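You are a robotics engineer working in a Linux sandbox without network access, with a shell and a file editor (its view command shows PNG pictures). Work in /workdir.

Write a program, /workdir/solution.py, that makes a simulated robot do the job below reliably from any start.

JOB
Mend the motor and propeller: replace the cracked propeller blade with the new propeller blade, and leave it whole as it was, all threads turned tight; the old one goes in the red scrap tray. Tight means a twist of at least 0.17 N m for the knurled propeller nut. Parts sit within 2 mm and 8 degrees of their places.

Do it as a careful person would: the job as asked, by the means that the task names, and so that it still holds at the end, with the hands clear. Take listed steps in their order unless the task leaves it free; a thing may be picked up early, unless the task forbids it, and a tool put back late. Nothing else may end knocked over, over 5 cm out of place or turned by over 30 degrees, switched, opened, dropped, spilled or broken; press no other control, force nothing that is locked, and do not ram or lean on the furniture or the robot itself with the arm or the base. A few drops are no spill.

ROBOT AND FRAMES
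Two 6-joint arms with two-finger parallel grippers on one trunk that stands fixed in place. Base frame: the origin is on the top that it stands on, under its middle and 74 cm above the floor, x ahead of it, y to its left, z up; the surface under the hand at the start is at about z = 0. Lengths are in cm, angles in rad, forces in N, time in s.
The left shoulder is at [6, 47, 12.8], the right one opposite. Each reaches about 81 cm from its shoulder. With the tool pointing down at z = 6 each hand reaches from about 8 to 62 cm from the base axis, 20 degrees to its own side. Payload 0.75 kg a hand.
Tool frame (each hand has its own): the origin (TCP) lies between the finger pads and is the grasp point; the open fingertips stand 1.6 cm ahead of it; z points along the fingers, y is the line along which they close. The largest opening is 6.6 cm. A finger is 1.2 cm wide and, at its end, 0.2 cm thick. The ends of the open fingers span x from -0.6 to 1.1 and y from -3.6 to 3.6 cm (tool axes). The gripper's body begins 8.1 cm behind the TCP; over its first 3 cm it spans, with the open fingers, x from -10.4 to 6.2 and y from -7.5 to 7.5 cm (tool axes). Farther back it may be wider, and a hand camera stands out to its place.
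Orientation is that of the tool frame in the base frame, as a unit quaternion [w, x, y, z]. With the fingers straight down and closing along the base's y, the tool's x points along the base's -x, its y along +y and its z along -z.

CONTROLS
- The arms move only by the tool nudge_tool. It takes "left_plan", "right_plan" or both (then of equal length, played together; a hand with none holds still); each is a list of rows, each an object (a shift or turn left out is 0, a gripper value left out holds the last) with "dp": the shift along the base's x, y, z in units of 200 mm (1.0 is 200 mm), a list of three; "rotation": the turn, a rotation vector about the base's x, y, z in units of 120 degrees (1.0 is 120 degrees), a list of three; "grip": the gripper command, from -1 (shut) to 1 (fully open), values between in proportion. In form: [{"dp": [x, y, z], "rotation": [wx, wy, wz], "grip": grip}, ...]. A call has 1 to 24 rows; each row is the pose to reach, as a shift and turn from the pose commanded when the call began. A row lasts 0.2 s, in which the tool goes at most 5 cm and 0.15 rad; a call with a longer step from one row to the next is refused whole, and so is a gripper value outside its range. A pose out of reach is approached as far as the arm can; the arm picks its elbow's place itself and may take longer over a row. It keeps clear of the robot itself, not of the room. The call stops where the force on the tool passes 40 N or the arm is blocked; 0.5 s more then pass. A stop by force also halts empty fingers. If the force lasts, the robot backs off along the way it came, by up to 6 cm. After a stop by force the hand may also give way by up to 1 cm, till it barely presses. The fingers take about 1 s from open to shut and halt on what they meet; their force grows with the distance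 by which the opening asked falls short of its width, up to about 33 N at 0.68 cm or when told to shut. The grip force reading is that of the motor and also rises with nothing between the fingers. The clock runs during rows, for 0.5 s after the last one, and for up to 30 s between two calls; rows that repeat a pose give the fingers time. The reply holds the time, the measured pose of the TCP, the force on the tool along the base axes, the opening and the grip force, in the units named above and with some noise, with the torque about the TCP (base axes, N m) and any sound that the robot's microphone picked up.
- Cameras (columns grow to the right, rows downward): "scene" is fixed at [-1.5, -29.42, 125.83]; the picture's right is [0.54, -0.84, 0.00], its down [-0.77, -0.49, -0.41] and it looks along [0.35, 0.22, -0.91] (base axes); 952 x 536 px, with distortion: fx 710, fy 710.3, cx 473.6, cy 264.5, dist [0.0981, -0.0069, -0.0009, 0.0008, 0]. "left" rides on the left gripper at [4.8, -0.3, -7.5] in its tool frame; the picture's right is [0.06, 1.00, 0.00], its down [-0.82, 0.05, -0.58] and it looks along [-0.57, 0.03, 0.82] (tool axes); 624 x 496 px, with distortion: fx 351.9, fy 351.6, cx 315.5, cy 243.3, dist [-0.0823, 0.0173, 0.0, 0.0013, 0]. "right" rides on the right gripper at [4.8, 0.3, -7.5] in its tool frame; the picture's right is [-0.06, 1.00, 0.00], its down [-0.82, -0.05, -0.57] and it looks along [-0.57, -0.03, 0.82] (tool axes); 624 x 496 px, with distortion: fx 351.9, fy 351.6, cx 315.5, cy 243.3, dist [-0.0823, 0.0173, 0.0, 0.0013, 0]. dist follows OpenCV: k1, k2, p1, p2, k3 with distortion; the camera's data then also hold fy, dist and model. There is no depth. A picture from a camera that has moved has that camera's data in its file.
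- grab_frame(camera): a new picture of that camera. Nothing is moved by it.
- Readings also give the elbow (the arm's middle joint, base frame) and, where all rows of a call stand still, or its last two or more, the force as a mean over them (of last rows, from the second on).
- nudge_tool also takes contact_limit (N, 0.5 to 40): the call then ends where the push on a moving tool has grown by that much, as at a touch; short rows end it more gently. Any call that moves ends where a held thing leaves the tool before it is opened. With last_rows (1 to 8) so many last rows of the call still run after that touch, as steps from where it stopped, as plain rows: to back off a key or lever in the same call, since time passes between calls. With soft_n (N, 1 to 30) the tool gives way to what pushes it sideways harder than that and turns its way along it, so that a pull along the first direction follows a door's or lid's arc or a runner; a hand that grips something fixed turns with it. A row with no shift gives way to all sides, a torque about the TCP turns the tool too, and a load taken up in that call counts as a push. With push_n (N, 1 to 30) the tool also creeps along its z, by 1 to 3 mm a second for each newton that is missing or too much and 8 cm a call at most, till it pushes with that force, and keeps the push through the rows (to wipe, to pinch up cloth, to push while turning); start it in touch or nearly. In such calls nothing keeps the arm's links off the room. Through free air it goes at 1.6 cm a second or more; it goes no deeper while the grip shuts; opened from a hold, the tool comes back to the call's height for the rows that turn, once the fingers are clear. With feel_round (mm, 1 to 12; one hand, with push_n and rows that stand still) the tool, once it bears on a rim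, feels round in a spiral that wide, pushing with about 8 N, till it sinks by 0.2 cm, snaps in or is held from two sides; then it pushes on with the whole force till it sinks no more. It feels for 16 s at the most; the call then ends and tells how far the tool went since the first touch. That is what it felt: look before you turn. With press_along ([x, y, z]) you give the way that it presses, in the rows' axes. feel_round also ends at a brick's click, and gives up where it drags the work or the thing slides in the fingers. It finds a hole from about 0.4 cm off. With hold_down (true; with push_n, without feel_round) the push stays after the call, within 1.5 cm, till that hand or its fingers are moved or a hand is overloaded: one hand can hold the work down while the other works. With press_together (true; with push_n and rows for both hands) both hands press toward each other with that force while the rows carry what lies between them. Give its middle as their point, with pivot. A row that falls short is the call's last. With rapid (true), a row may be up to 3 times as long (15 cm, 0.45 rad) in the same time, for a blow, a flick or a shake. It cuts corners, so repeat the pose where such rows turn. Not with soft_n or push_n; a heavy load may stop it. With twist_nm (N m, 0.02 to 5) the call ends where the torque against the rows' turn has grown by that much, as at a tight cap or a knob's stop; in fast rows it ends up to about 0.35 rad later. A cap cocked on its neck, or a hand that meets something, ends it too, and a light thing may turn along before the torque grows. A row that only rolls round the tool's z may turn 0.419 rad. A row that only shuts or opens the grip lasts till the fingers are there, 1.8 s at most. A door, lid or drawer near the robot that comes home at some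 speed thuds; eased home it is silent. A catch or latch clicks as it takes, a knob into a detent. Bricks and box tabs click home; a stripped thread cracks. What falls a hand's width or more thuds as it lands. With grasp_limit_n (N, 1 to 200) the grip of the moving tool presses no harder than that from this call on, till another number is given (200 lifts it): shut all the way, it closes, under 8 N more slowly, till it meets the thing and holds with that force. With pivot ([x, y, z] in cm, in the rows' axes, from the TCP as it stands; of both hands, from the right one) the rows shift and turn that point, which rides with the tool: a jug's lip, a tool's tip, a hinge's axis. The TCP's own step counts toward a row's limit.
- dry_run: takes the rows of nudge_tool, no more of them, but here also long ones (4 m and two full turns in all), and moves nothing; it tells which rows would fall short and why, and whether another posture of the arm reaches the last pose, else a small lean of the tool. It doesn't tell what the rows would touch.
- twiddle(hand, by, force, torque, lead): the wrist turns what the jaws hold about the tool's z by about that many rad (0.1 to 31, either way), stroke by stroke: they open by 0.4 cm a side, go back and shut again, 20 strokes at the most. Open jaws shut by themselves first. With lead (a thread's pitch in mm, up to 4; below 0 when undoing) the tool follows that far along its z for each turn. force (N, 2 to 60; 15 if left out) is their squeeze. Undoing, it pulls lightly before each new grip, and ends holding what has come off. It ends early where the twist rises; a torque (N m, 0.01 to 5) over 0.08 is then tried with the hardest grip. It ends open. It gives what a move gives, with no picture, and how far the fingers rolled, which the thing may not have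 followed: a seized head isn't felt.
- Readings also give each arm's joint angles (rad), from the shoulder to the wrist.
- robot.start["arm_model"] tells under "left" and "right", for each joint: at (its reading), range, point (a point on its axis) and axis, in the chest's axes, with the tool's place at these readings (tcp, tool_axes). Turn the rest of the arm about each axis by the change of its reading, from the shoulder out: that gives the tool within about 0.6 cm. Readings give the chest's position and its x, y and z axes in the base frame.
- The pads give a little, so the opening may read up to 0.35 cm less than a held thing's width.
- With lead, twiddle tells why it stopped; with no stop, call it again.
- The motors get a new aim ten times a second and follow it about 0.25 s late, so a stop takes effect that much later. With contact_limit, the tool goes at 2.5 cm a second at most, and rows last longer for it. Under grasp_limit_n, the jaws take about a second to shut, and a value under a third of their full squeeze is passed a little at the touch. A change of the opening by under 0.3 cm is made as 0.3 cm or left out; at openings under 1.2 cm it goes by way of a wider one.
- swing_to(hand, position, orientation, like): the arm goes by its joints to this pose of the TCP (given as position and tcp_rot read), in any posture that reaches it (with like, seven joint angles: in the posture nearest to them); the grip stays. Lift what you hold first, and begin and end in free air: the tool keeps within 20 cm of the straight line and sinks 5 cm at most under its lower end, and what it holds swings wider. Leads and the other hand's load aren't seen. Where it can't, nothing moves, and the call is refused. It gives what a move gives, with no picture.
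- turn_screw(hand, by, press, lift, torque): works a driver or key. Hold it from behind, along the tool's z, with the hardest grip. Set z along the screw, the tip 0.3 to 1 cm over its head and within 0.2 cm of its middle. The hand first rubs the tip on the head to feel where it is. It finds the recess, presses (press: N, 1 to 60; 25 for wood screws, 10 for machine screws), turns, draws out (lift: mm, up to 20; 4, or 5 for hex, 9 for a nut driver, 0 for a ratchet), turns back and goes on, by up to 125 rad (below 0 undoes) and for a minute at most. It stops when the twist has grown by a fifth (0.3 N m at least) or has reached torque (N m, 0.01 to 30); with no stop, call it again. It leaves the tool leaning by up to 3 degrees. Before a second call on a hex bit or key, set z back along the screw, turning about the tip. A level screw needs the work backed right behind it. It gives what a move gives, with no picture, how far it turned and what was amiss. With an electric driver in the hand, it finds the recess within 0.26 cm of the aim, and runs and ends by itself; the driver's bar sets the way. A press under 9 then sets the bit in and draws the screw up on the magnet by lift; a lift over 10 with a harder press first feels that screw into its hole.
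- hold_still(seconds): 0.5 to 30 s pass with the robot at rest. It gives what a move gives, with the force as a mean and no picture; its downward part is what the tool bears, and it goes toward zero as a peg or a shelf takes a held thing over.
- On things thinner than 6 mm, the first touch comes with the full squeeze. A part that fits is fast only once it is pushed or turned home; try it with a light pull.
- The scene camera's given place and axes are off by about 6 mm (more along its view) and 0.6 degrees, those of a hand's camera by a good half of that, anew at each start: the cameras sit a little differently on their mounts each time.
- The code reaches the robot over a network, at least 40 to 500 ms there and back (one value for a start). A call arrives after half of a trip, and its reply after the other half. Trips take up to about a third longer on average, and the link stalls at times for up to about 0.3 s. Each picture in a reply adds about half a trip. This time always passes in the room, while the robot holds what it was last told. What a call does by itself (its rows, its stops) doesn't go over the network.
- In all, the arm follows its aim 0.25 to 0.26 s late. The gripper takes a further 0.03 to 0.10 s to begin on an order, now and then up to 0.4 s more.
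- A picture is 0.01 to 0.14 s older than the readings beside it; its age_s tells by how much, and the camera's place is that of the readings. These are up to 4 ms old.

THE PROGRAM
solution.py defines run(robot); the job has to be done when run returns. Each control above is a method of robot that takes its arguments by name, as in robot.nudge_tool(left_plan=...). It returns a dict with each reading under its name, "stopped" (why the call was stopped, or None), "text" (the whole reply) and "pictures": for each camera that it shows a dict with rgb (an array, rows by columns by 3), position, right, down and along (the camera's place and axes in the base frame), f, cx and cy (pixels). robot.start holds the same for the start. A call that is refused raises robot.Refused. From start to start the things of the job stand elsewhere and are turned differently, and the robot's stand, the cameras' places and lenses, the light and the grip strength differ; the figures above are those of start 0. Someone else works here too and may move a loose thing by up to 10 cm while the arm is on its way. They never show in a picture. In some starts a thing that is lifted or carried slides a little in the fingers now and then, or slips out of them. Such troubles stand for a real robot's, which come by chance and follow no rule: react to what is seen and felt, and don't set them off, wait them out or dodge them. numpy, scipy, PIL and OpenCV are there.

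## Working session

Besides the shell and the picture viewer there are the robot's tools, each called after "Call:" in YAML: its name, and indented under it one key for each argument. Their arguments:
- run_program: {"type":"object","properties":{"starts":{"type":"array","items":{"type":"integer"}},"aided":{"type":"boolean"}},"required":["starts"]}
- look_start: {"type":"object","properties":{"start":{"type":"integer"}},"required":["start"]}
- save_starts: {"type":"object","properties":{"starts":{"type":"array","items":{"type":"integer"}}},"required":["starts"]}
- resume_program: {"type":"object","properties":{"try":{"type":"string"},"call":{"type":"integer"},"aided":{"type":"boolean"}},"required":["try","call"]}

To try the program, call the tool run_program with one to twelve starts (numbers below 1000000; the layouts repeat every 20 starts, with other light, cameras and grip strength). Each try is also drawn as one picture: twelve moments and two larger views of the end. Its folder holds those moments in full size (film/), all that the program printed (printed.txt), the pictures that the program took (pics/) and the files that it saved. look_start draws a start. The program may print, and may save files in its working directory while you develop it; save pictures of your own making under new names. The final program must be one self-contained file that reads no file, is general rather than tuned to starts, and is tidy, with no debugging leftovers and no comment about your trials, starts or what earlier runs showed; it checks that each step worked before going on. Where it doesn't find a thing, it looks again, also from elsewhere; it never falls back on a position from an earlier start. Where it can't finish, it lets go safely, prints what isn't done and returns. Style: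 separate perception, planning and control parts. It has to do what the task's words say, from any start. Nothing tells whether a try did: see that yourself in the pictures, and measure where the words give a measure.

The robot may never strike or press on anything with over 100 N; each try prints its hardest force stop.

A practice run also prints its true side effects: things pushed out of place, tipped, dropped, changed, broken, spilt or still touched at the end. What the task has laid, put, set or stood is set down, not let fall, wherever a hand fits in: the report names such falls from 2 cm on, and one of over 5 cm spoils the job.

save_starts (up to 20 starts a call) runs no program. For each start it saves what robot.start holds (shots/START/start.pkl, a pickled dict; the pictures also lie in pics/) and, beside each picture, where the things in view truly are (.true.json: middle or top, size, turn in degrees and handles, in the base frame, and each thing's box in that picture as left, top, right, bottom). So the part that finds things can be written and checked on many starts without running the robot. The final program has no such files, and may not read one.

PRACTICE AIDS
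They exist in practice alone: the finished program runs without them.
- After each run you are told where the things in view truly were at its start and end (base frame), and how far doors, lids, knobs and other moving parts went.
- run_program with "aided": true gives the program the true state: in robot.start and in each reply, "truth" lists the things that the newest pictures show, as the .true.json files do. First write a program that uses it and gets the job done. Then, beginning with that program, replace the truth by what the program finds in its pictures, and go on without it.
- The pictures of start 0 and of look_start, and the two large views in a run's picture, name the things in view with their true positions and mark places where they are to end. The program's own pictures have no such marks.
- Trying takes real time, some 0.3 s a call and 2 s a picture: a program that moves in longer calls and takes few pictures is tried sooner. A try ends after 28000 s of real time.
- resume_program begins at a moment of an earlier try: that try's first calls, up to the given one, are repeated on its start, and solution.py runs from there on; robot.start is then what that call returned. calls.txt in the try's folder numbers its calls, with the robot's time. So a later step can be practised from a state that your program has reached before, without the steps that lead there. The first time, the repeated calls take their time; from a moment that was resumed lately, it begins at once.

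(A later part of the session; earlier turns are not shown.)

```bash
cd /workdir && cat src/b3_things.py src/b4_plan.py
```

```text
# ---------------------------------------------------------------------------
# Perception: the things
# ---------------------------------------------------------------------------
def ring(inner, outer):
    return np.vstack([circle(radius, 0, 36)[:-1] for radius in np.linspace(inner, outer, 4)])


class Disc:
    """A turned part; its origin is the middle of its foot.

    seat is the foot's height on the motor, profile its (radius, height) pairs, bite the fingertips' height on it.
    """
    origin = 0.0
    middle = 0.0
    least = 0.45
    yaws = [0.0]
    leeway = (0.3, 0.3, 0.03, 0.2, 0.2, 0.01)

    def __init__(self, name, colour, seat, profile, bore, bite, width):
        self.name, self.colour, self.seat, self.profile = name, colour, seat, profile
        self.bore, self.bite, self.width = bore, bite, width
        self.radius, self.height = profile[0][0], profile[-1][1]
        self.opening = min(self.width + 2.0, OPEN)
        self.face = min(self.height, 2.0)
        self.marks = [(ring(bore + 0.12, self.radius - 0.15), colour), (ring(self.radius + 0.4, self.radius + 1.0), is_floor)]
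        if bore:
            self.marks.append((ring(0, bore - 0.2), lambda tone: 1 - 0.7 * colour(tone)))
        self.body = np.vstack([circle(self.radius, self.height, 12), [[0, 0, self.height]]])

    def outline(self, eye):
        spacing = 0.08 * self.radius
        edges = [silhouette(self.profile, eye, spacing)]
        if self.bore:
            edges.append(along(circle(self.bore, self.height), 0.1))
        return [(*edge, any_edge) for edge in edges]

    def is_at(self, picture, pose):
        return picture.share(pose.carry(ring(self.bore + 0.15, self.radius - 0.15) + self.face * UP), self.colour) > 0.5

    def grasp(self, pose, yaw, dip):
        return pinching(pose.p + self.bite * UP, tool_facing(yaw, dip))


class Knob(Disc):
    """A part that is held on the tool's axis, so that a roll of the wrist turns it in place."""

    def grasp(self, pose, yaw, dip=90 * DEG):
        return Pose(pose.p + (self.bite + PINCH[2]) * UP, tool_facing(yaw, dip))


class Blade:
    """A propeller blade; its origin is the upper end of the hole in its root, x points to the tip."""
    SHAPE = ((1.2, 0.55), (2.3, 0.73), (4.5, 1.09), (6.9, 1.0), (8.4, 0.9), (9.15, 0.78), (10.15, 0.3))
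    origin = 0.87
    middle = 3.5
    height = 1.0
    width = 1.03
    face = 0.5
    least = 0.4
    yaws = np.arange(0, 360, 4) * DEG
    leeway = (0.3, 0.3, 0.03, 0.2, 0.5, 3)
    opening = 2.8

    def __init__(self, name):
        self.name = name
        side = np.array([[x, -y, -0.36] for x, y in self.SHAPE])
        self.shape = np.vstack([side, side[::-1] * [1, -1, 1]])
        self.body = along(np.vstack([[-0.6, -0.55, 0], self.shape * [1, 1, 0], [-0.6, 0.55, 0]]), 1.0)[0]
        strip = lambda start, end, *sides: np.array([[x, y, 0] for x in np.linspace(start, end, 24) for y in sides])
        self.marks = [(strip(-0.3, 8.7, -0.3, 0.3), is_grey), (strip(9.3, 9.9, -0.2, 0.2), is_yellow),
                      (np.vstack([strip(0, 10, -1.8, 1.8), strip(-1.5, -1.0, 0), strip(10.7, 11.2, 0)]), is_floor)]

    @staticmethod
    def root_outline(eye):
        return [(*along(oblong(1.75, 1.1, 0, 0.275), 0.1, 0.15), any_edge),
                (*along(oblong(0.42, 0.42, 0), 0.05, 0.1), any_edge)]

    def outline(self, eye):
        tip = self.shape[self.shape[:, 0] >= self.SHAPE[-3][0]]
        points, directions = along(self.shape, 0.25)
        foil = (points[:, 0] > 2) & (points[:, 0] < tip[0, 0] - 0.2)
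        return self.root_outline(eye) + [(points[foil], directions[foil], darker_edge),
                                         (*along(np.vstack([tip, tip[:1]]), 0.15, 0.1), edge_of(is_yellow))]

    def is_at(self, picture, pose):
        return picture.share(pose.carry(self.marks[1][0] - 0.6 * UP), is_yellow) > 0.25

    @staticmethod
    def grasp(pose, out, below, dip):
        return pinching(pose.p + out * heading(pose.yaw) - below * UP, tool_facing(pose.yaw, dip))


class Tray:
    """The scrap tray; its origin is the middle of its foot, x runs along it."""
    name = 'scrap tray'
    LENGTH, WIDTH, FLOOR = 14.5, 8.5, 0.4
    origin = 0.0
    middle = 0.0
    face = 2.2
    least = 0.55
    yaws = np.arange(0, 180, 4) * DEG
    leeway = (0.5, 0.5, 0.03, 0.2, 0.2, 4)

    def __init__(self):
        rim = lambda extra: along(oblong(self.LENGTH + 2 * extra, self.WIDTH + 2 * extra, self.face), 0.5)[0]
        self.body = rim(0)
        self.marks = [(np.vstack([rim(-0.5), rim(-1.2)]), is_red), (rim(0.9), lambda tone: 1 - is_red(tone))]

    def outline(self, eye):
        points, directions = along(oblong(self.LENGTH, self.WIDTH, self.face), 0.3, 1.0)
        far = ((eye - points) * np.cross(directions, UP)).sum(1) < 0.5
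        return [(points[far], directions[far], edge_of(is_red))]

    def is_at(self, picture, pose):
        return all(picture.share(pose.carry(points), colour) > 0.7 for points, colour in self.marks)


SPINNER = Knob('spinner', is_orange, 10.85, ((2.47, 0), (2.47, 0.8), (2.4, 1.6), (2.22, 2.4), (1.95, 3.1), (1.63, 3.7),
                                             (1.26, 4.2), (0.88, 4.6), (0.55, 4.85), (0.05, 5.0)), 0, 0.5, 4.9)
NUT = Knob('nut', is_steel, 12.0, ((1.23, 0), (1.23, 1.1)), 0.455, 0.15, 2.35)
WASHER = Disc('washer', is_brass, 11.4, ((0.88, 0), (0.88, 0.6)), 0.45, 0.1, 1.6)
BACK_PLATE = Disc('back plate', is_white, 10.5, ((2.5, 0), (2.5, 0.4), (2.1, 0.9)), 0.42, 0.0, 4.88)
HUB_PLATE = Disc('hub plate', is_blue, 9.8, ((2.2, 0), (2.2, 0.7)), 0.44, 0.2, 4.28)
OLD_BLADE, NEW_BLADE, TRAY = Blade('cracked blade'), Blade('new blade'), Tray()


def spot(picture, thing, middle, half, foot):
    """The pose within ±half of `middle` where the picture's colours match the thing best, and how well (0 to 1)."""
    size = max(np.linalg.norm(points[:, :2], axis=1).max() for points, _ in thing.marks)
    cell = np.clip(size / 14, 0.1, 0.25)
    reach = int(size / cell) + 1
    points, tone, shown = picture.plan_view(at_height(middle, foot + thing.face), half + reach * cell, cell)
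    shown = (shown & (points[..., 0] < BOARD[1] + 2.5)).astype(np.float32)
    layers = [(colour(tone) * shown).astype(np.float32) for _, colour in thing.marks]
    best = 0, None
    for yaw in thing.yaws:
        score = 1
        for (marks, _), layer in zip(thing.marks, layers):
            columns, rows = np.round((marks @ yawed(yaw).T)[:, :2] / cell).astype(int).T + reach
            kernel = np.zeros((2 * reach + 1,) * 2, np.float32)
            np.add.at(kernel, (rows, columns), 1 / len(marks))
            mean = lambda values: cv2.filter2D(values, -1, kernel)[reach:-reach, reach:-reach]
            seen = mean(shown)
            score = score * mean(layer) / np.maximum(seen, 0.6) * (0.9 + 0.1 * seen)
        if score.max() > best[0]:
            place = points[reach:-reach, reach:-reach].reshape(-1, 3)[score.argmax()]
            best = score.max(), level(at_height(place, foot + thing.origin), yaw)
    return best


def locate(picture, outline, pose, span, yaw_span=0.0):
    """The level shift and turn of `pose`, within ±span and ±yaw_span, at which the picture shows the outline best."""
    edges = outline(pose.inverse().carry(picture.camera.p))
    pixel = np.linalg.norm(picture.camera.p - pose.p) / picture.focal[0]
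    size = max(np.abs(points[:, :2]).max() for points, _, _ in edges)
    grid = lambda span, step: np.linspace(-span, span, 2 * int(np.ceil(span / step)) + 1)
    shifts = np.stack(np.meshgrid(grid(span, 1.5 * pixel), grid(span, 1.5 * pixel), [0.0]), -1).reshape(-1, 3)
    best = -1, pose
    for yaw in grid(yaw_span, 2 * pixel / size):
        R, score = yawed(yaw) @ pose.R, 0
        for points, directions, test in edges:
            points = pose.p + points @ R.T
            normals = unit(picture.project(points + 1e-3 * directions @ R.T) - picture.project(points))[:, ::-1] * [-1, 1]
            pixels = picture.project(points + shifts[:, None])
            inner, outer = (picture.tone(picture.colours(pixels + k * normals)) for k in (-1.5, 1.5))
            liking = test(inner, outer) * (1 + ramp(np.linalg.norm(inner - outer, axis=0), 0, 1))
            score = score + (liking * picture.shows(pixels)).sum(1) / np.sqrt(len(points))
        if score.max() > best[0]:
            best = score.max(), Pose(pose.p + shifts[score.argmax()], R)
    return best[1]


def fit_pose(picture, outline, pose, leeway, reaches=(4, 3, 2)):
    """A thing's pose from its outline, starting from `pose`; leeway is in cm and degrees, in the thing's axes."""
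    leeway = np.array(leeway) * np.repeat([1, DEG], 3)
    moved = lambda x: pose @ Pose(leeway[:3] * x[:3], turn(leeway[3:] * x[3:]))
    x, _, agreeing = fit_outline(picture, outline, lambda x: moved(x).inverse() @ picture.camera, 6, reaches)
    return moved(x), agreeing


def find_lying(picture, thing, guess, half, floor_under):
    """The pose of a lying thing within ±half of `guess`, or None; floor_under(thing, pose) is the height it lies at."""
    floor = floor_under(thing, guess)
    score, pose = spot(picture, thing, guess.p, half, floor)
    if pose is not None and floor_under(thing, pose) != floor:
        score, pose = spot(picture, thing, pose.p, 3, floor_under(thing, pose))
    if score < thing.least:
        return None
    pose = locate(picture, thing.outline, pose, 0.4, 3 * DEG * (len(thing.yaws) > 1))
    pose = fit_pose(picture, thing.outline, pose, thing.leeway)[0]
    return level(pose.p, pose.yaw)


def hub_outline(eye):
    """Rim, slot walls and pins; the origin lies on the axis at the hub's top, x runs along a slot."""
    rim = circle(2.15, -0.03, 180)
    edges = [along(rim[10:51], 0.15), along(rim[130:171], 0.15)]
    edges += [along([[0.37, 0.64, 0], [2.1, 0.64, 0]], 0.1, 0.15), along([[2.1, -0.64, 0], [0.37, -0.64, 0]], 0.1, 0.15)]
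    pins = [along(circle(0.135, 0) + PIN * heading(k * 120 * DEG), 0.04) for k in range(3)]
    return [(*edge, any_edge) for edge in edges] + [(*edge, lighter_edge) for edge in pins]


def shaft_outline(eye):
    """The shaft's flat end; the origin is its middle."""
    return [(*along(circle(0.305, 0), 0.05), any_edge)]


# ---------------------------------------------------------------------------
# Planning
# ---------------------------------------------------------------------------
def hand_body(width):
    """Points, in the tool frame, on the outside of a hand with this opening."""
    fingers = [[x, side * (width / 2 + out), z] for side in (1, -1)
               for z, thickness, ends in ((1.6, 0.3, (-0.2, 0.9)), (0.0, 0.9, (-0.7, 1.2)), (-2.5, 2.0, (-1.6, 1.6)),
                                          (-6.0, 4.2, (-2.0, 2.0)))
               for x in ends for out in (0, thickness)]
    palm = [[x, y, -8.1] for x in np.linspace(-11, 6.2, 8) for y in np.linspace(-7.5, 7.5, 7) if abs(y) < 4 or abs(x) < 4.5]
    camera = [[x, y, -6.3] for x in (3.0, 5.0, 7.0) for y in (-2.2, 0, 2.2)]
    return np.array(fingers + palm + camera)


def best_of(options, merit, fit):
    """The option of the highest merit among those that are fit."""
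    for option in sorted(options, key=merit, reverse=True):
        if fit(option):
            return option
    raise NoRoom('there is no room for the hand')


class Layout:
    """What stands where, and the places and ways that follow from it."""

    def __init__(self):
        self.slot = np.pi           # bearing of the blade that is to be replaced
        self.motor_top = SPINNER.seat + SPINNER.height
        self.places = {}            # poses of the things that lie on the board

    def note(self, thing, pose):
        self.places[thing] = level(pose.p, pose.yaw if len(thing.yaws) > 1 else 0.0)

    def in_tray(self, points):
        return TRAY in self.places and np.all(
            np.abs(self.places[TRAY].inverse().carry(points)[..., :2]) < [TRAY.LENGTH / 2, TRAY.WIDTH / 2])

    def floor_under(self, thing, pose):
        """The height of what the thing lies on: tray, board or table."""
        place = pose.carry([thing.middle, 0, 0])
        if thing is not TRAY and self.in_tray(place):
            return BOARD_TOP + TRAY.FLOOR
        return BOARD_TOP * float(BOARD[0] < place[0] < BOARD[1] and abs(place[1]) < BOARD[2])

    def obstacles(self, hand, ignore=None):
        """Points on the upper outlines of all that may be in this hand's way."""
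        blades = [level(PIN * heading(angle) + 9.9 * UP, angle).carry(NEW_BLADE.body)
                  for angle in self.slot + np.array([0, 120, 240]) * DEG]
        rig = [along(oblong(10, 12, 3.2), 1.0)[0], circle(2.5, self.motor_top - 1.5, 12), [self.motor_top * UP]]
        robot = [hand.rig.inverse().carry(circle(5, 9, 16)), hand.other.pose.carry(hand_body(hand.other.width))]
        things = [pose.carry(thing.body) for thing, pose in self.places.items() if thing is not ignore]
        return np.vstack(rig + blades + robot + things)

    def room(self, points, obstacles, above=0.8):
        """The least level distance from the points to an obstacle that they do not clear by `above`."""
        gaps = np.linalg.norm(points[:, None, :2] - obstacles[:, :2], axis=2)
        return np.where(points[:, None, 2] < obstacles[:, 2] + above, gaps, 99).min()

    def route(self, hand, goal):
        """The lowest pair of poses, over the hand and over the goal, between which the hand can swing."""
        obstacles, body = self.obstacles(hand), np.vstack([hand_body(hand.width), hand.load])
        for height in np.arange(5, self.motor_top + 5):
            ends = [hand.within_reach(pose.shifted(max(height - pose.carry(PINCH)[2], 0) * UP)) for pose in (hand.pose, goal)]
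            first, last = map(hand.posture_for, ends)
            way = (hand.pose_at(first + share * (last - first)) for share in np.linspace(0.05, 0.95, 19))
            if all(self.room(pose.carry(body), obstacles, 1.3) > 2.5 for pose in way):
                break
        return ends

    def grasp_for(self, hand, thing, options):
        """The first of these sets of arguments for thing.grasp that leaves the hand room."""
        obstacles, body, pose = self.obstacles(hand, thing), hand_body(thing.opening), self.places[thing]
        room = lambda option: self.room(thing.grasp(pose, *option).carry(body), obstacles)
        return best_of(options, lambda option: min(room(option), 1.2) - 0.02 * options.index(option),
                       lambda option: room(option) > 0.4 and hand.reaches(thing.grasp(pose, *option)))

    def parking(self, hand, yaw):
        """The tool's pose that sets the carried thing on a free spot on the hand's side of the motor, far ones first."""
        obstacles, body, side = self.obstacles(hand), hand_body(hand.thing.opening), np.sign(hand.shoulder[1])
        edge = hand.thing.width / 2 + 1.5
        tools = [level([x, side * y, BOARD_TOP + hand.thing.origin], yaw) @ hand.held.inverse()
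                 for x in np.arange(BOARD[0] + edge, 10) for y in np.arange(BOARD[2] - edge, 9, -1)]

        def merit(tool):
            fingers = self.room(tool.carry(body), obstacles)
            beside = self.room(tool.carry(hand.load) - 3 * UP, obstacles)
            return min(fingers, beside - 0.5, 2.0) - 0.01 * np.linalg.norm(tool.p[:2] - [BOARD[0], side * BOARD[2]])
        return best_of(tools, merit, hand.reaches)

    def scrapping(self, hand):
        """The tool's pose at which the carried blade lies in the tray."""
        obstacles, body = self.obstacles(hand), np.vstack([hand_body(OLD_BLADE.opening), hand.load])
        tools = [self.places[TRAY] @ level(np.zeros(3), end)
                 @ level([shift - 4.8, side, TRAY.FLOOR + OLD_BLADE.origin], slant) @ hand.held.inverse()
                 for end in (0, np.pi) for shift in (-0.6, 0, 0.6) for side in (-1, 0, 1) for slant in (-0.1, 0, 0.1)]

        def merit(tool):
            leaning = hand.within_reach(tool)
            lean = np.linalg.norm(turn_of(leaning.R @ tool.R.T))
            return min(self.room(leaning.carry(body), obstacles), 1.3) - 3 * lean - 0.01 * np.linalg.norm(tool.p - hand.shoulder)
        return hand.within_reach(best_of(tools, merit, lambda tool: hand.reaches(hand.within_reach(tool))))

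    def laying(self, hand, poses, taker, grasp):
        """The tool's pose that lays the carried blade at one of these poses, from where `taker` can lift it by this grasp."""
        obstacles, body = self.obstacles(hand), hand_body(NEW_BLADE.opening)
        tools = lambda pose: (pose @ hand.held.inverse(), NEW_BLADE.grasp(pose, *grasp))

        def merit(index):
            points = np.vstack([tool.carry(body) for tool in tools(poses[index])] + [poses[index].carry(NEW_BLADE.body)])
            return min(self.room(points, obstacles), 2.2) - 0.001 * index
        best = best_of(range(len(poses)), merit,
                       lambda index: all(arm.reaches(tool, 0.07) for arm, tool in zip((hand, taker), tools(poses[index]))))
        return tools(poses[best])[0]

    def hand_over(self, hand, grasp):
        """Lays the blade on the board's near left, where both hands reach it."""
        poses = [level([BOARD[0] + x, y, BOARD_TOP + NEW_BLADE.origin], yaw * DEG)
                 for y in np.arange(7, 15) for x in np.arange(2.5, 7) for yaw in (45, 60)]
        return self.laying(hand, poses, hand.other, grasp)

    def store(self, hand, grasp):
        """Lays the blade on the table before the board's right half, well away from the propeller."""
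        poses = [level([BOARD[0] - x, -y, NEW_BLADE.origin], -90 * DEG) for x in (4, 5) for y in np.arange(13, 26)]
        return self.laying(hand, poses, hand, grasp)

    def stations(self, hand, guess):
        """Poses from which the hand's camera sees the board and the table by it, those that show `guess` first."""
        views = [(np.array([x, y, 0]), yaw) for yaw in (0, np.pi / 2, -np.pi / 2, np.pi)
                 for x in np.arange(-22, 21, 6) for y in np.arange(-30, 31, 7.5)]
        obstacles, body, used = self.obstacles(hand), np.vstack([hand_body(hand.width), hand.load]), []
        for place, yaw in sorted(views, key=lambda view: np.linalg.norm(view[0][:2] - guess[:2])):
            pose = pinching(place - 4 * heading(yaw) + (self.motor_top + 3) * UP, tool_facing(yaw))
            if (all(np.linalg.norm(place - other) > 8 for other in used) and hand.reaches(pose)
                    and self.room(pose.carry(body), obstacles, 1.5) > 3):
                used.append(place)
                yield place, pose
```

```bash
cd /workdir && cat src/c_arm.py src/d_bench.py
```

```text
# ---------------------------------------------------------------------------
# Control: arms and hands
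# ---------------------------------------------------------------------------
class Chain:
    """Kinematics of one arm in the base frame."""
    JOINTS = [0, 1, 3, 4, 5, 6]
    SWIVEL = 1.35                       # the first joint's angle at which the elbow comes too near the trunk

    def __init__(self, start, side):
        model, chest = start['arm_model'][side], np.array(start['chest position'])
        self.home = np.array(model['at'])[self.JOINTS]
        self.range = np.array(model['range'])[self.JOINTS]
        self.range[0] = np.clip(self.range[0], -self.SWIVEL, self.SWIVEL)
        self.points = np.array(model['point'])[self.JOINTS] + chest
        self.axes = unit(np.array(model['axis'])[self.JOINTS])
        self.tcp = np.array(model['tcp']) + chest
        self.tool = Rotation.from_matrix(np.array(model['tool_axes']).T).as_matrix()
        self.roll_sign = np.sign(self.axes[5] @ self.tool[:, 2])

    def forward(self, q):
        """The tool's pose and the Jacobian."""
        axes, points, R, t = [], [], np.eye(3), np.zeros(3)
        for axis, point, own in zip(self.axes, self.points, turn(self.axes * (q - self.home)[:, None])):
            axes.append(R @ axis)
            points.append(R @ point + t)
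            t, R = t + R @ (point - own @ point), R @ own
        p = R @ self.tcp + t
        return Pose(p, R @ self.tool), np.vstack([np.cross(axes, p - np.array(points)).T, np.transpose(axes)])

    def pose(self, q):
        return self.forward(q)[0]

    def solve(self, pose, q, shoulder_fixed=False):
        """Joint angles near q for a pose; with a fixed shoulder the place counts before the axes."""
        q, weight = np.array(q, float), np.repeat([1.0, 1.0 if shoulder_fixed else 20.0], 3)
        for _ in range(40):
            now, J = self.forward(q)
            J = J * weight[:, None]
            if shoulder_fixed:
                J[:, 1] = 0
            error = np.r_[pose.p - now.p, turn_of(pose.R @ now.R.T)] * weight
            step = np.linalg.solve(J.T @ J + 0.02 * np.eye(6), J.T @ error)
            q += step * min(1.0, 0.25 / (np.abs(step).max() + 1e-12))
            if np.abs(step).max() < 2e-5:
                break
        return q


class Arm:
    """One arm, moved in the rig frame with its joints' friction and offsets made good."""
    DEAD_BAND = np.array([0.002, 0.02, 0.0, 0.002, 0.0, 0.002])
    STIFFNESS = np.repeat([25000.0, 11000.0], 3)    # N cm a radian
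    FRICTION = 110.0                    # of the shoulder, in N cm
    WRIST = 20.0                        # its distance behind the TCP
    TOUCH = 3.5                         # the least push that stands out from the noise
    BEARING = 9.0                       # an upward force that friction alone does not account for

    def __init__(self, robot, side):
        self.robot, self.side = robot, side
        self.chain = Chain(robot.start, side)
        self.other = None               # the robot's other arm
        self.thing = self.held = None   # what the hand carries, and its pose in the tool frame
        self.errors = np.zeros(9)       # joint offsets, then the rig's x, y and yaw in the base frame
        self.take(robot.start)
        self.reset_aim()

    def take(self, reply):
        read = lambda name: reply[f'{self.side}_{name}']
        w, x, y, z = read('tcp_rot')
        self.q = self.chain.solve(Pose(np.array(read('position')), Rotation.from_quat([x, y, z, w]).as_matrix()),
                                  np.array(read('joint angles'))[Chain.JOINTS])
        self.width, self.force, self.moment = read('gripper_width'), np.array(read('ft_force')), np.array(read('moment'))
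        self.heard = reply.get('heard') or ''

    def reset_aim(self):
        """Takes the command to be the one that just keeps the arm where it is."""
        self.trim = np.zeros(6)         # how far each joint's command has to lead
        self.way = np.zeros(6)          # the way each joint was last sent
        self.aim = self.chain.pose(self.q + self.sag(self.q))

    def pose_at(self, q, errors=None):
        errors = self.errors if errors is None else errors
        return level(at_height(errors[6:8], 0), errors[8]).inverse() @ self.chain.pose(q + errors[:6])

    def joints_for(self, pose, near, shoulder_fixed=False):
        return self.chain.solve(self.rig @ pose, near + self.errors[:6], shoulder_fixed) - self.errors[:6]

    @property
    def rig(self):
        """The rig's pose in the base frame."""
        return level(at_height(self.errors[6:8], 0), self.errors[8])

    @property
    def pose(self):
        return self.pose_at(self.q)

    @property
    def pinch(self):
        return self.pose.carry(PINCH)

    @property
    def shoulder(self):
        return self.rig.inverse().carry(self.chain.points[0])

    @property
    def push(self):
        """The upward force on a sinking tool as the shoulder feels it; the elbow's friction does not show in that."""
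        pose, J = self.chain.forward(self.q)
        lever = J[:3, 1] - np.cross(J[3:, 1], self.WRIST * pose.R[:, 2])
        return (lever @ self.force + self.FRICTION) / lever[2]

    def posture_for(self, pose):
        """Joint angles for a pose, with the elbow up and the forearm not turned over."""
        near = self.chain.home.copy()
        near[0] = bearing(pose.p - self.shoulder) * np.sign(self.chain.axes[0, 2])
        if pose.R[2, 2] > -0.7:
            near[1:] = 0.4, 2.1, 0, -0.8, 0
        near[5] = wrapped(near[5] + self.chain.roll_sign * turn_of(self.pose_at(near).R.T @ pose.R)[2])
        q = self.joints_for(pose, near)
        if abs(wrapped(q[3])) > np.pi / 2:
            q = self.joints_for(pose, q * [1, 1, 1, 1, -1, 1] + [0, 0, 0, np.pi, 0, np.pi])
        return np.r_[q[:3], wrapped(q[3:])]

    def reaches(self, pose, margin=0.05):
        q = self.posture_for(pose)
        inside = np.all((q > self.chain.range[:, 0] + margin) & (q < self.chain.range[:, 1] - margin))
        return inside and np.linalg.norm(self.pose_at(q).p - pose.p) < 0.05

    def within_reach(self, pose):
        """The pose, or the same leaning outward about the fingertips just as far as it takes to reach it."""
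        pinch = pose.carry(PINCH)
        hinge = unit(np.cross(pinch - self.shoulder, UP))
        leaning = [pinching(pinch, turn(hinge * lean) @ pose.R) for lean in np.arange(0, 41, 2) * DEG]
        return next(filter(self.reaches, leaning), pose)

    def sag(self, q):
        """The part of the command that bears the arm's weight."""
        return np.array([0, -0.00047, -0.0001, 0, 0, 0]) * np.linalg.norm((self.chain.pose(q).p - self.chain.points[0])[:2])

    def lead(self, q):
        """Command minus joint angles at rest."""
        return self.sag(q) + self.way * self.DEAD_BAND + self.trim

    def anchor(self):
        """Gives the arm an absolute command, from which the later shifts are counted."""
        self.reset_aim()
        x, y, z, w = Rotation.from_matrix(self.aim.R).as_quat()
        self.take(self.robot.swing_to(hand=self.side, position=self.aim.p.tolist(), orientation=[w, x, y, z]))

    def play(self, poses, width=None, **options):
        """Sends commanded poses, given in the base frame, as rows; returns False if the robot stopped on the way."""
        for first in range(0, len(poses), 24):
            part = poses[first:first + 24]
            rows = [{'dp': ((p - self.aim.p) / 20).tolist(),
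                     'rotation': (turn_of(R @ self.aim.R.T) / (120 * DEG)).tolist()} for p, R in part]
            if width is not None:
                for row in rows:
                    row['grip'] = float(np.clip(width / 3.3 - 1, -1, 1))
            reply = self.robot.nudge_tool(**{f'{self.side}_plan': rows}, **options)
            self.aim, stopped = part[-1], reply['stopped'] or ''
            for arm in (self, self.other):
                arm.take(reply)
                if stopped:
                    arm.reset_aim()
            if self.thing and not self.carries:
                raise Mishap('a part has slipped out of the fingers')
            if stopped:
                return False
        return True

    def follow(self, path, shoulder_fixed=False, learn=True, rest=0, **options):
        """Leads the joints through a list of angles."""
        poses, last, previous = [], self.q, self.aim
        for q in path:
            moving = np.abs(q - last) > 0.001
            self.way = np.where(moving, np.sign(q - last), self.way)
            last = np.where(moving, q, last)
            if shoulder_fixed:
                self.way[1] = 0
            pose = self.chain.pose(q + self.lead(q))
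            poses += between(previous, pose, 4.8, 0.145)
            previous = pose
        done = self.play(poses + poses[-1:] * rest, **options)
        if done and np.abs(path[-1] - self.q)[:3].max() > 0.08 and np.linalg.norm(self.force) < 15:
            self.anchor()
        elif done and learn:
            self.trim = np.clip(self.trim + 0.35 * np.clip(path[-1] - self.q, -0.02, 0.02), -0.04, 0.04)
        return done

    def move(self, pose, step=3.0, **options):
        """A straight move; a short one leaves the shoulder where it sticks if the tool stays true enough."""
        lean = turn_of(self.pose_at(self.joints_for(pose, self.q, True)).R @ pose.R.T)
        fixed = np.linalg.norm(pose.p - self.pose.p) < 4 and np.linalg.norm(lean) < 0.8 * DEG
        path = [self.q]
        for stage in between(self.pose, pose, step, 0.12):
            path.append(self.joints_for(stage, path[-1], fixed))
        return self.follow(path[1:], fixed, **options)

    def swing(self, pose, **options):
        """A move by the joints, which is safe where the wrist passes through straight or has far to roll."""
        goal = self.posture_for(pose)
        count = int(np.abs(goal - self.q).max() / 0.1) + 1
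        return self.follow([self.q + (goal - self.q) * k / count for k in range(1, count + 1)], **options)

    def settle(self, pose, across=0.1, upright=0.1, tries=10, **options):
        """Moves to a pose, or as low as the hand can go there, and corrects until the readings agree with it."""
        goal = pose
        for left in range(tries, -1, -1):
            if self.force[2] > self.BEARING and 0 < self.pose.p[2] - pose.p[2] < 0.5:
                goal = Pose(at_height(pose.p, self.pose.p[2] + 0.03), pose.R)
            error = goal.p - self.pose.p
            if (np.linalg.norm(error[:2]) < across and abs(error[2]) < upright
                    and np.linalg.norm(turn_of(goal.R @ self.pose.R.T)) < 1.5 * DEG):
                return
            if not left or not self.move(goal, rest=1, **{'step': 1.5, **options}):
                break
        if np.linalg.norm(pose.p - self.pose.p) > 0.7:
            raise Mishap(f'the {self.side} hand does not get to its place')

    def ease(self, p, across, push=TOUCH):
        """Lowers the TCP to p with the shoulder alone, while the wrist keeps it in line with p to within `across`.

        Returns False if the hand bears on something with this push, or sets off a sound, before it is there.
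        """
        command = self.chain.solve(self.aim, self.q)
        for _ in range(45):
            error = self.rig.R @ (p - self.pose.p)
            slack = 0.017 + (self.sag(self.q) + self.q - command)[1]
            if error[2] > 0 or slack < -0.03 - 0.002 * push:
                break
            if np.linalg.norm(error[:2]) > across / 2:
                slope = self.chain.forward(self.q + self.errors[:6])[1]
                command[3:5] += np.clip(0.3 * np.linalg.solve(slope[:2, 3:5], error[:2]), -0.005, 0.005)
            if np.linalg.norm(error[:2]) < across:
                command[1] += max(slack, 0.005)
            if not self.play([self.chain.pose(command)] * 2) or self.push > push or self.heard:
                break
        return self.pose.p[2] < p[2]

    def bear_down(self, force):
        """Presses straight down, with about this force, on the fixed thing that the hand holds."""
        command = self.q + self.sag(self.q) - force * self.chain.forward(self.q)[1][2] / self.STIFFNESS
        command[1] += 0.014 * (force > 0)
        self.play(between(self.aim, self.chain.pose(command), 1.0, 0.1))

    def roll(self, angle, step=0.4, **options):
        """Turns the last joint alone."""
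        count = int(abs(angle) / step) + 1
        poses = [self.aim @ level(np.zeros(3), angle * k / count) for k in range(1, count + 1)]
        half = count // 2 if abs(angle) > 3 else 0
        return (not half or self.play(poses[:half], **options)) and self.play(poses[half:], **options)

    def grip(self, width):
        self.thing = self.held = None
        self.play([self.aim], width)

    def rise(self, height, **options):
        self.move(self.pose.shifted(height * UP), learn=False, **options)

    @property
    def carries(self):
        return self.thing is not None and self.width > 0.6 * self.thing.width

    @property
    def carried(self):
        """The pose of the thing in the hand."""
        return self.pose @ self.held

    @property
    def load(self):
        """Points, in the tool frame, on the outline of what the hand carries."""
        return self.held.carry(self.thing.body) if self.thing else np.zeros((0, 3))


class Hand(Arm):
    """An arm that learns from its camera where it truly is."""
    DRIFT = np.diag(np.r_[[0.004] * 6, 0.03, 0.03, 0.001] ** 2)

    def __init__(self, robot, side):
        super().__init__(robot, side)
        self.mount = given_mount(side)
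        self.spread = np.diag(np.r_[[0.04] * 6, 1.5, 1.5, 0.06] ** 2)
        read, shown = self.chain.pose(self.q), Picture(robot.start['pictures'][side]).camera @ self.mount.inverse()
        self.bias = Pose(read.p - shown.p, read.R @ shown.R.T)

    def snap(self):
        """A new picture, placed in the rig frame; its camera data also tell how far the arm has crept."""
        picture = Picture(self.robot.grab_frame(camera=self.side)['pictures'][self.side])
        shown = picture.camera @ given_mount(self.side).inverse()
        self.q = self.chain.solve(Pose(shown.p + self.bias.p, self.bias.R @ shown.R), self.q)
        picture.camera = self.pose @ self.mount
        return picture

    def find_bearings(self):
        """Finds the camera's seat on the hand and the rig's place, both from one picture; returns whether that worked."""
        picture = self.snap()
        mount = find_mount(picture, self.side, self.width)
        if mount is None:
            return False
        self.mount, picture.camera = mount, self.pose @ mount
        axis = find_rig(picture, [35, 0], 35)
        if axis is None:
            return False
        self.errors[6:8] = axis[:2]
        self.look(fresh_rig_outline, (50, 35, 20, 12, 6, 3, 3))
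        return True

    def look(self, outline=rig_outline, reaches=(12, 6, 3, 3)):
        """A new picture with the fingers hidden; the rig's edges in it correct the hand's pose."""
        picture, root = self.snap(), np.linalg.cholesky(self.spread + self.DRIFT)
        for corners in finger_bodies(self.width):
            picture.hide(self.pose.carry(corners))
        camera = lambda x: self.pose_at(self.q, self.errors + root @ x) @ self.mount
        x, spread, picture.agreeing = fit_outline(picture, outline, camera, 9, reaches)
        picture.camera = camera(x)
        self.errors, self.spread = self.errors + root @ x, root @ spread @ root.T
        return picture


# ---------------------------------------------------------------------------
# Control: finding, fetching and setting down things
# ---------------------------------------------------------------------------
def holds(hand, thing):
    """Whether the shut fingers have this thing between them; their tips give the more, the less of them bites."""
    return -0.12 * thing.width - 0.03 < hand.width - thing.width < 0.18


class Bench:
    """Both hands at the board."""

    def __init__(self, robot):
        self.left, self.right = Hand(robot, 'left'), Hand(robot, 'right')
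        self.left.other, self.right.other = self.right, self.left
        self.layout = Layout()

    def get_bearings(self):
        """Each hand finds its camera's seat and the motor, from where it stands or from round about."""
        for hand in (self.left, self.right):
            hand.anchor()
            start = hand.pose
            for shift in ([0, 0, 0], [-6, 0, 4], [0, np.sign(start.p[1]) * 8, 4], [6, 0, 4], [-12, 0, 8]):
                if any(shift):
                    hand.move(start.shifted(shift))
                if hand.find_bearings():
                    break
            else:
                raise Unfinished('the motor is nowhere to be seen')

    def travel(self, hand, goal, width=None):
        """Takes the hand to a pose, over all that stands in the way."""
        goal = hand.within_reach(goal)
        if np.linalg.norm((goal.p - hand.pose.p)[:2]) > 1.5 or np.linalg.norm(turn_of(goal.R @ hand.pose.R.T)) > 15 * DEG:
            start, end = self.layout.route(hand, goal)
            if start.p[2] > hand.pose.p[2] + 0.3:
                hand.move(start)
            hand.swing(end, width=width)
            if end.p[2] < goal.p[2] + 0.3:
                return
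        hand.move(goal, width=width)

    def withdraw(self, hand):
        """Takes a hand out of the other one's way."""
        rest = ([4.0, 33, 21], -90 * DEG) if hand is self.left else ([-8.0, -22, 21], 30 * DEG)
        if np.linalg.norm(hand.pose.p - rest[0]) > 3:
            self.travel(hand, Pose(np.array(rest[0]), tool_facing(rest[1])), width=OPEN)

    def see(self, hand, thing, guess, half):
        """A lying thing's pose within ±half of `guess` from where the hand is, or None."""
        picture = hand.look()
        for corners in rig_bodies(self.layout.slot, self.layout.motor_top):
            picture.hide(corners)
        pose = find_lying(picture, thing, guess, half, self.layout.floor_under)
        if pose is not None:
            self.layout.note(thing, pose)
        return pose

    def search(self, hand, thing, guess, views=14):
        """Looks over the board for a thing, first round the point `guess`; returns whether it was found."""
        self.layout.places.pop(thing, None)
        for place, station in islice(self.layout.stations(hand, guess), views):
            self.travel(hand, station, width=None if hand.thing else OPEN)
            if self.see(hand, thing, level(place), 20) is not None:
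                return True
        return False

    def find(self, hand, thing, guess):
        if not self.search(hand, thing, guess):
            raise Unfinished(f'the {thing.name} is nowhere to be seen')

    def pick(self, hand, thing, grasps):
        """Lifts a lying thing; grasps lists sets of arguments for thing.grasp, the best first."""
        for _ in range(8):
            known, choice = self.layout.places[thing], self.layout.grasp_for(hand, thing, grasps)
            grasp = lambda pose: thing.grasp(pose, *choice)
            self.travel(hand, grasp(known).shifted((thing.height + 2.0) * UP), width=thing.opening)
            pose = self.see(hand, thing, known, 3)
            if pose is None:
                self.find(hand, thing, known.carry([thing.middle, 0, 0]))
                continue
            if np.linalg.norm(pose.p - known.p) > 0.8 or abs(wrapped(pose.yaw - known.yaw)) > 8 * DEG:
                continue
            hand.settle(grasp(pose).shifted((thing.height + 0.3) * UP), across=0.2, upright=0.4)
            pose = self.see(hand, thing, pose, 1)
            if pose is None:
                continue
            pose = self.feel_floor(hand, thing, pose, grasp(pose))
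            hand.settle(grasp(pose), across=0.12, upright=0.1)
            held = hand.pose.inverse() @ pose
            hand.grip(0)
            if holds(hand, thing):
                del self.layout.places[thing]
                hand.thing, hand.held = thing, Pose(held.p * [1, 0, 1], held.R)
                hand.move(hand.pose.shifted(2.5 * UP), step=1.5)
                return
            hand.grip(thing.opening)
            hand.rise(thing.height + 2.0)
        raise Unfinished(f'the fingers cannot get hold of the {thing.name}')

    @staticmethod
    def feel_floor(hand, thing, pose, tool):
        """Lowers the open fingers on both sides of a thing just seen till they touch; returns its pose as that corrects it."""
        floor, sight = pose.p[2] - thing.origin, pose.p - (hand.pose @ hand.mount).p
        clearance = lambda tool: tool.carry(FINGER[1:3])[:, 2].min() - floor
        hand.settle(tool.shifted((0.55 - clearance(tool)) * UP), across=0.2, upright=0.3)
        hand.ease(tool.p - 1.2 * UP, 0.3)
        return pose.shifted(sight / sight[2] * np.clip(clearance(hand.pose), -0.6, 0.6))

    def set_down(self, hand, tool):
        """Carries a thing to where the tool has this pose, lowers it till it rests and lets go."""
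        thing = hand.thing
        self.travel(hand, tool.shifted(2.5 * UP))
        hand.look()
        hand.settle(tool.shifted(0.8 * UP), across=0.3, upright=0.3)
        if hand.ease(tool.p - 1.5 * UP, 0.6) or hand.pose.p[2] > tool.p[2] + 1.2:
            raise Mishap(f'the {thing.name} finds no footing')
        self.layout.note(thing, hand.carried)
        hand.grip(thing.opening)
        hand.rise(thing.height + 2.0)
```

```bash
cd /workdir && sed -n 1,270p src/e_job.py
```

```text
# ---------------------------------------------------------------------------
# The job
# ---------------------------------------------------------------------------
class Job(Bench):
    """The steps of the repair; each can be begun again after a mishap."""
    WORK_YAW = 60 * DEG                 # the right hand's yaw at the middle of its wrist's range
    FITTING_GRASP = (0.6, 0.42, 103 * DEG)

    def __init__(self, robot):
        super().__init__(robot)
        self.shaft = SHAFT_TOP * UP     # the middle of the shaft's end
        self.hub = None                 # the hub's pose, once it lies bare
        self.first_slot = None          # the cracked blade's bearing at the beginning
        self.nut_turn = THREAD_TURN     # how far the nut is screwed on
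        self.pressing = None            # the force with which the left hand bears down, while it is at the motor

    def steps(self):
        return [('find the motor', self.get_bearings),
                ('find the scrap tray', self.find_tray),
                ('bring the new blade within reach of the right hand', self.bring_blade),
                ('turn the cracked blade away from the left hand', self.present_blade),
                ('hold the bell', self.hold_bell),
                ('take off the spinner', lambda: self.take_off(SPINNER)),
                ('take off the nut', self.unscrew),
                ('take off the washer', lambda: self.take_off(WASHER)),
                ('take off the back plate', lambda: self.take_off(BACK_PLATE)),
                ('take off the hub plate', lambda: self.take_off(HUB_PLATE)),
                ('hold the hub down', self.hold_hub),
                ('scrap the cracked blade', self.scrap_blade),
                ('let go of the hub', self.let_go),
                ('fit the new blade', self.fit_blade),
                ('put on the hub plate', lambda: self.put_on(HUB_PLATE)),
                ('put on the back plate', lambda: self.put_on(BACK_PLATE)),
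                ('put on the washer', lambda: self.put_on(WASHER)),
                ('hold the bell again', self.hold_bell),
                ('screw the nut tight', self.screw_on),
                ('let go of the bell', self.let_go),
                ('turn the propeller back', self.turn_back),
                ('put on the spinner', self.press_spinner),
                ('take the hands away', lambda: self.withdraw(self.right))]

    def attempt(self, step, tries=4):
        for _ in range(tries):
            try:
                return step()
            except Mishap as mishap:
                print(f'Trying again: {mishap}.')
                self.attempt(self.recover, tries - 1)
        raise Unfinished('it keeps going wrong')

    def recover(self):
        """Frees the hands after a mishap, and looks for what one of them has lost."""
        if self.pressing is not None:
            self.press(self.pressing)
        for hand in (self.left, self.right):
            if hand.carries:
                self.set_down(hand, self.layout.parking(hand, hand.carried.yaw))
            elif hand.thing:
                thing, place = hand.thing, hand.carried.carry([hand.thing.middle, 0, 0])
                hand.grip(thing.opening)
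                hand.rise(3)
                self.search(hand, thing, place)

    def give_up(self):
        """Sets down what the hands hold and takes them away."""
        for hand in (self.right, self.left):
            try:
                if hand is self.left and self.pressing is not None:
                    self.let_go()
                elif hand.thing:
                    self.set_down(hand, self.layout.parking(hand, hand.carried.yaw))
                else:
                    hand.grip(min(hand.width + 1.5, OPEN))
                self.withdraw(hand)
            except (Unfinished, Mishap, hand.robot.Refused) as trouble:
                print(f'The {hand.side} hand stays where it is: {trouble}.')

    # -- getting ready --------------------------------------------------------
    def find_tray(self):
        if self.see(self.right, TRAY, level([5, -10, 0]), 22) is None:
            self.withdraw(self.left)
            self.find(self.right, TRAY, np.array([8.0, -12, 0]))

    def bring_blade(self):
        """The new blade goes from the left hand to the right one, which lays it ready on its own side."""
        left, right, dips = self.left, self.right, (92, 84, 100, 76, 108, 68, 116, 60, 124)
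        if NEW_BLADE not in self.layout.places:
            self.withdraw(right)
            self.find(left, NEW_BLADE, np.array([4.0, 18, 0]))
        for _ in range(3):
            self.withdraw(left)
            try:
                self.pick(right, NEW_BLADE, [(0.33, 0.52, dip * DEG) for dip in dips[:3]])
                return self.set_down(right, self.layout.store(right, self.FITTING_GRASP))
            except NoRoom:
                self.withdraw(right)
            self.pick(left, NEW_BLADE, [(0.33, 0.52, dip * DEG) for dip in dips])
            self.set_down(left, self.layout.hand_over(left, (0.33, 0.52, dips[0] * DEG)))
        raise Unfinished('the right hand cannot get to the new blade')

    def look_down(self, find, outline):
        """What `find` makes of the whole propeller from above."""
        for yaw in self.WORK_YAW + np.array([0, -15, 15, -120]) * DEG:
            self.travel(self.right, pinching(20.5 * UP - 3 * heading(yaw), tool_facing(yaw)), width=OPEN)
            found = find(self.right.look(outline, (25, 12, 6, 3, 3)))
            if found is not None:
                return found
        raise Unfinished('the blades cannot be made out')

    def present_blade(self):
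        wanted = bearing(-self.left.shoulder)
        self.first_slot = self.layout.slot = self.look_down(find_cracked, fresh_rig_outline)
        self.turn_rotor(wanted, 10 * DEG, fresh_rig_outline)

    def turn_back(self):
        self.turn_rotor(self.first_slot, 4 * DEG, rig_outline)

    def turn_rotor(self, slot, tolerance, outline):
        """Turns the whole propeller by the rim of its back plate till the blade in question has this bearing."""
        hand = self.right
        for _ in range(4):
            angle = wrapped(slot - self.layout.slot)
            if abs(angle) < tolerance:
                return
            over = lambda z: Pose(at_height(self.shaft, z + PINCH[2]), tool_facing(self.WORK_YAW - angle / 2))
            self.travel(hand, over(self.layout.motor_top + 1.5), width=OPEN)
            hand.look()
            hand.settle(over(BACK_PLATE.seat + 0.1))
            hand.grip(0)
            if holds(hand, BACK_PLATE):
                hand.roll(-angle, step=0.2)
                self.layout.slot += angle
            hand.grip(OPEN)
            hand.rise(7)
            blades = self.look_down(find_blades, outline)
            self.layout.slot = wrapped(min(blades, key=lambda blade: abs(wrapped(blade - self.layout.slot))))
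        if abs(wrapped(slot - self.layout.slot)) > 3 * tolerance:
            raise Unfinished('the propeller does not turn')

    # -- the left hand's holds ------------------------------------------------
    def by_bell(self, out, z, dip):
        """A pose of the left hand that points at the motor through the nearest gap between the blades."""
        gaps = self.layout.slot + np.array([60, 180, 300]) * DEG
        side = min(gaps, key=lambda gap: abs(wrapped(gap - bearing(self.left.shoulder))))
        return Pose(out * heading(side) + z * UP, tool_facing(side - np.pi, dip * DEG))

    def by_shaft(self, out, z):
        """A pose of the left hand, nearly level, with the lower corners of its fingertips at this place."""
        place, R = self.by_bell(out, z, 15)
        return Pose(place - R @ CORNER, R)

    def press(self, force):
        self.pressing = force
        self.left.bear_down(force)

    def hold_bell(self):
        hand = self.left
        if self.pressing is not None:
            self.let_go()
        self.withdraw(self.right)
        hand.swing(self.by_bell(10, 20, 80))
        hand.look(reaches=(25, 12, 6, 3, 3))
        hand.swing(self.by_bell(8, 16, 55), width=5.8)
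        hand.look(bell_outline, (20, 12, 6, 3, 3))
        hand.swing(self.by_bell(7.5, 8.5, 14))
        self.pressing = 0
        for _ in range(3):
            hand.look(bell_outline)
            hand.settle(self.by_bell(4.2, 6.6, 12), across=0.2, upright=0.2)
            hand.look(bell_outline)
            hand.settle(self.by_bell(1.15, 6.55, 12), across=0.1, upright=0.15)
            hand.grip(0)
            if abs(hand.width - BELL_WIDTH) < 0.25:
                return self.press(17)
            hand.grip(5.8)
            hand.move(self.by_bell(5.8, 6.8, 12), step=1.5)
        raise Unfinished('the left hand gets no hold on the bell')

    def hold_hub(self):
        """The left hand goes from the bell to the shaft, and grips it right above the hub and the sound blades' roots."""
        hand = self.left
        hand.bear_down(0)
        hand.grip(5.8)
        hand.move(self.by_bell(5.8, 6.6, 12), step=1.5)
        hand.grip(2.0)
        hand.move(self.by_shaft(4.2, 10.7), step=1.5)
        hand.look(bell_outline)
        hand.settle(self.by_shaft(1.5, 10.5), across=0.2, upright=0.15)
        hand.look(bell_outline)
        hand.settle(self.by_shaft(-0.25, 10.3), across=0.12, upright=0.15)
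        hand.grip(1.3)
        hand.bear_down(8)
        hand.grip(0)
        if abs(hand.width - SHAFT_WIDTH) > 0.25:
            raise Unfinished('the left hand gets no hold on the shaft')
        self.press(12)

    def let_go(self):
        """The left hand leaves the motor the way it came."""
        hand = self.left
        self.withdraw(self.right)
        hand.bear_down(0)
        hand.grip(min(hand.width + 1.5, OPEN))
        self.pressing = None
        if hand.pose.p[2] > HUB_TOP:
            hand.rise(0.8, step=0.3)
        z = hand.pose.p[2]
        for out in (4, 8, 12):
            hand.move(self.by_bell(out, z + 0.1 * out, 14), step=1.5, learn=False)
        hand.swing(self.by_bell(12, 17, 55))
        hand.swing(self.by_bell(14, 20, 80))
        self.withdraw(hand)

    # -- taking apart ---------------------------------------------------------
    def facing(self, part):
        """The hand's yaw and dip for a part: upright for those that are turned or pressed."""
        return (self.WORK_YAW, 90 * DEG) if isinstance(part, Knob) else (self.layout.slot, 100 * DEG)

    def find_on_motor(self, part, foot):
        """Looks from above for a part on the shaft, with its foot at about this height; returns its pose or None."""
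        hand, (yaw, dip) = self.right, self.facing(part)
        expected = level(at_height(self.shaft, foot))
        for turned in (0, 25 * DEG):
            above = level(at_height(self.shaft, self.layout.motor_top + 1.2))
            self.travel(hand, part.grasp(above, yaw + turned, dip), width=part.opening)
            picture = hand.look()
            if part.is_at(picture, expected):
                pose = locate(picture, part.outline, expected, 0.2)
                return level(fit_pose(picture, part.outline, pose, (0.15, 0.15, 0.1, 0.5, 0.5, 0.01))[0].p)
        return None

    def expect_on_motor(self, part, foot):
        pose = self.find_on_motor(part, foot)
        if pose is None:
            raise Unfinished(f'the {part.name} is not to be seen on the motor')
        return pose

    def take_off(self, part):
        if part in self.layout.places:
            return
        hand, pose = self.right, self.expect_on_motor(part, part.seat)
        hand.settle(part.grasp(pose, *self.facing(part)))
        self.clasp(part)
        self.park(part, hand.pose.inverse() @ pose)

    def clasp(self, part):
        """Shuts the right hand on a part on the shaft."""
        hand = self.right
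        hand.grip(0)
        if not holds(hand, part):
            hand.grip(part.opening)
            hand.rise(part.height + 2.0)
            raise Mishap(f'the fingers have missed the {part.name}')

    def park(self, part, held):
        """Draws a clasped part off the shaft and sets it on the board."""
        hand = self.right
        hand.thing, hand.held = part, held
        hand.move(hand.pose.shifted((SHAFT_TOP + 1.5 - hand.carried.p[2]) * UP), step=0.6)
        self.layout.motor_top = SHAFT_TOP + 0.1
        turned = self.facing(part)[0] - bearing(-hand.pose.R[:, 0])
        self.set_down(hand, self.layout.parking(hand, hand.carried.yaw + turned))

    @property
    def nut_foot(self):
        return NUT.seat + THREAD_LEAD * np.clip(THREAD_TURN - self.nut_turn, 0, THREAD_TURN)

    def over_nut(self, foot, yaw):
        return NUT.grasp(level(at_height(self.shaft, foot)), yaw)
```

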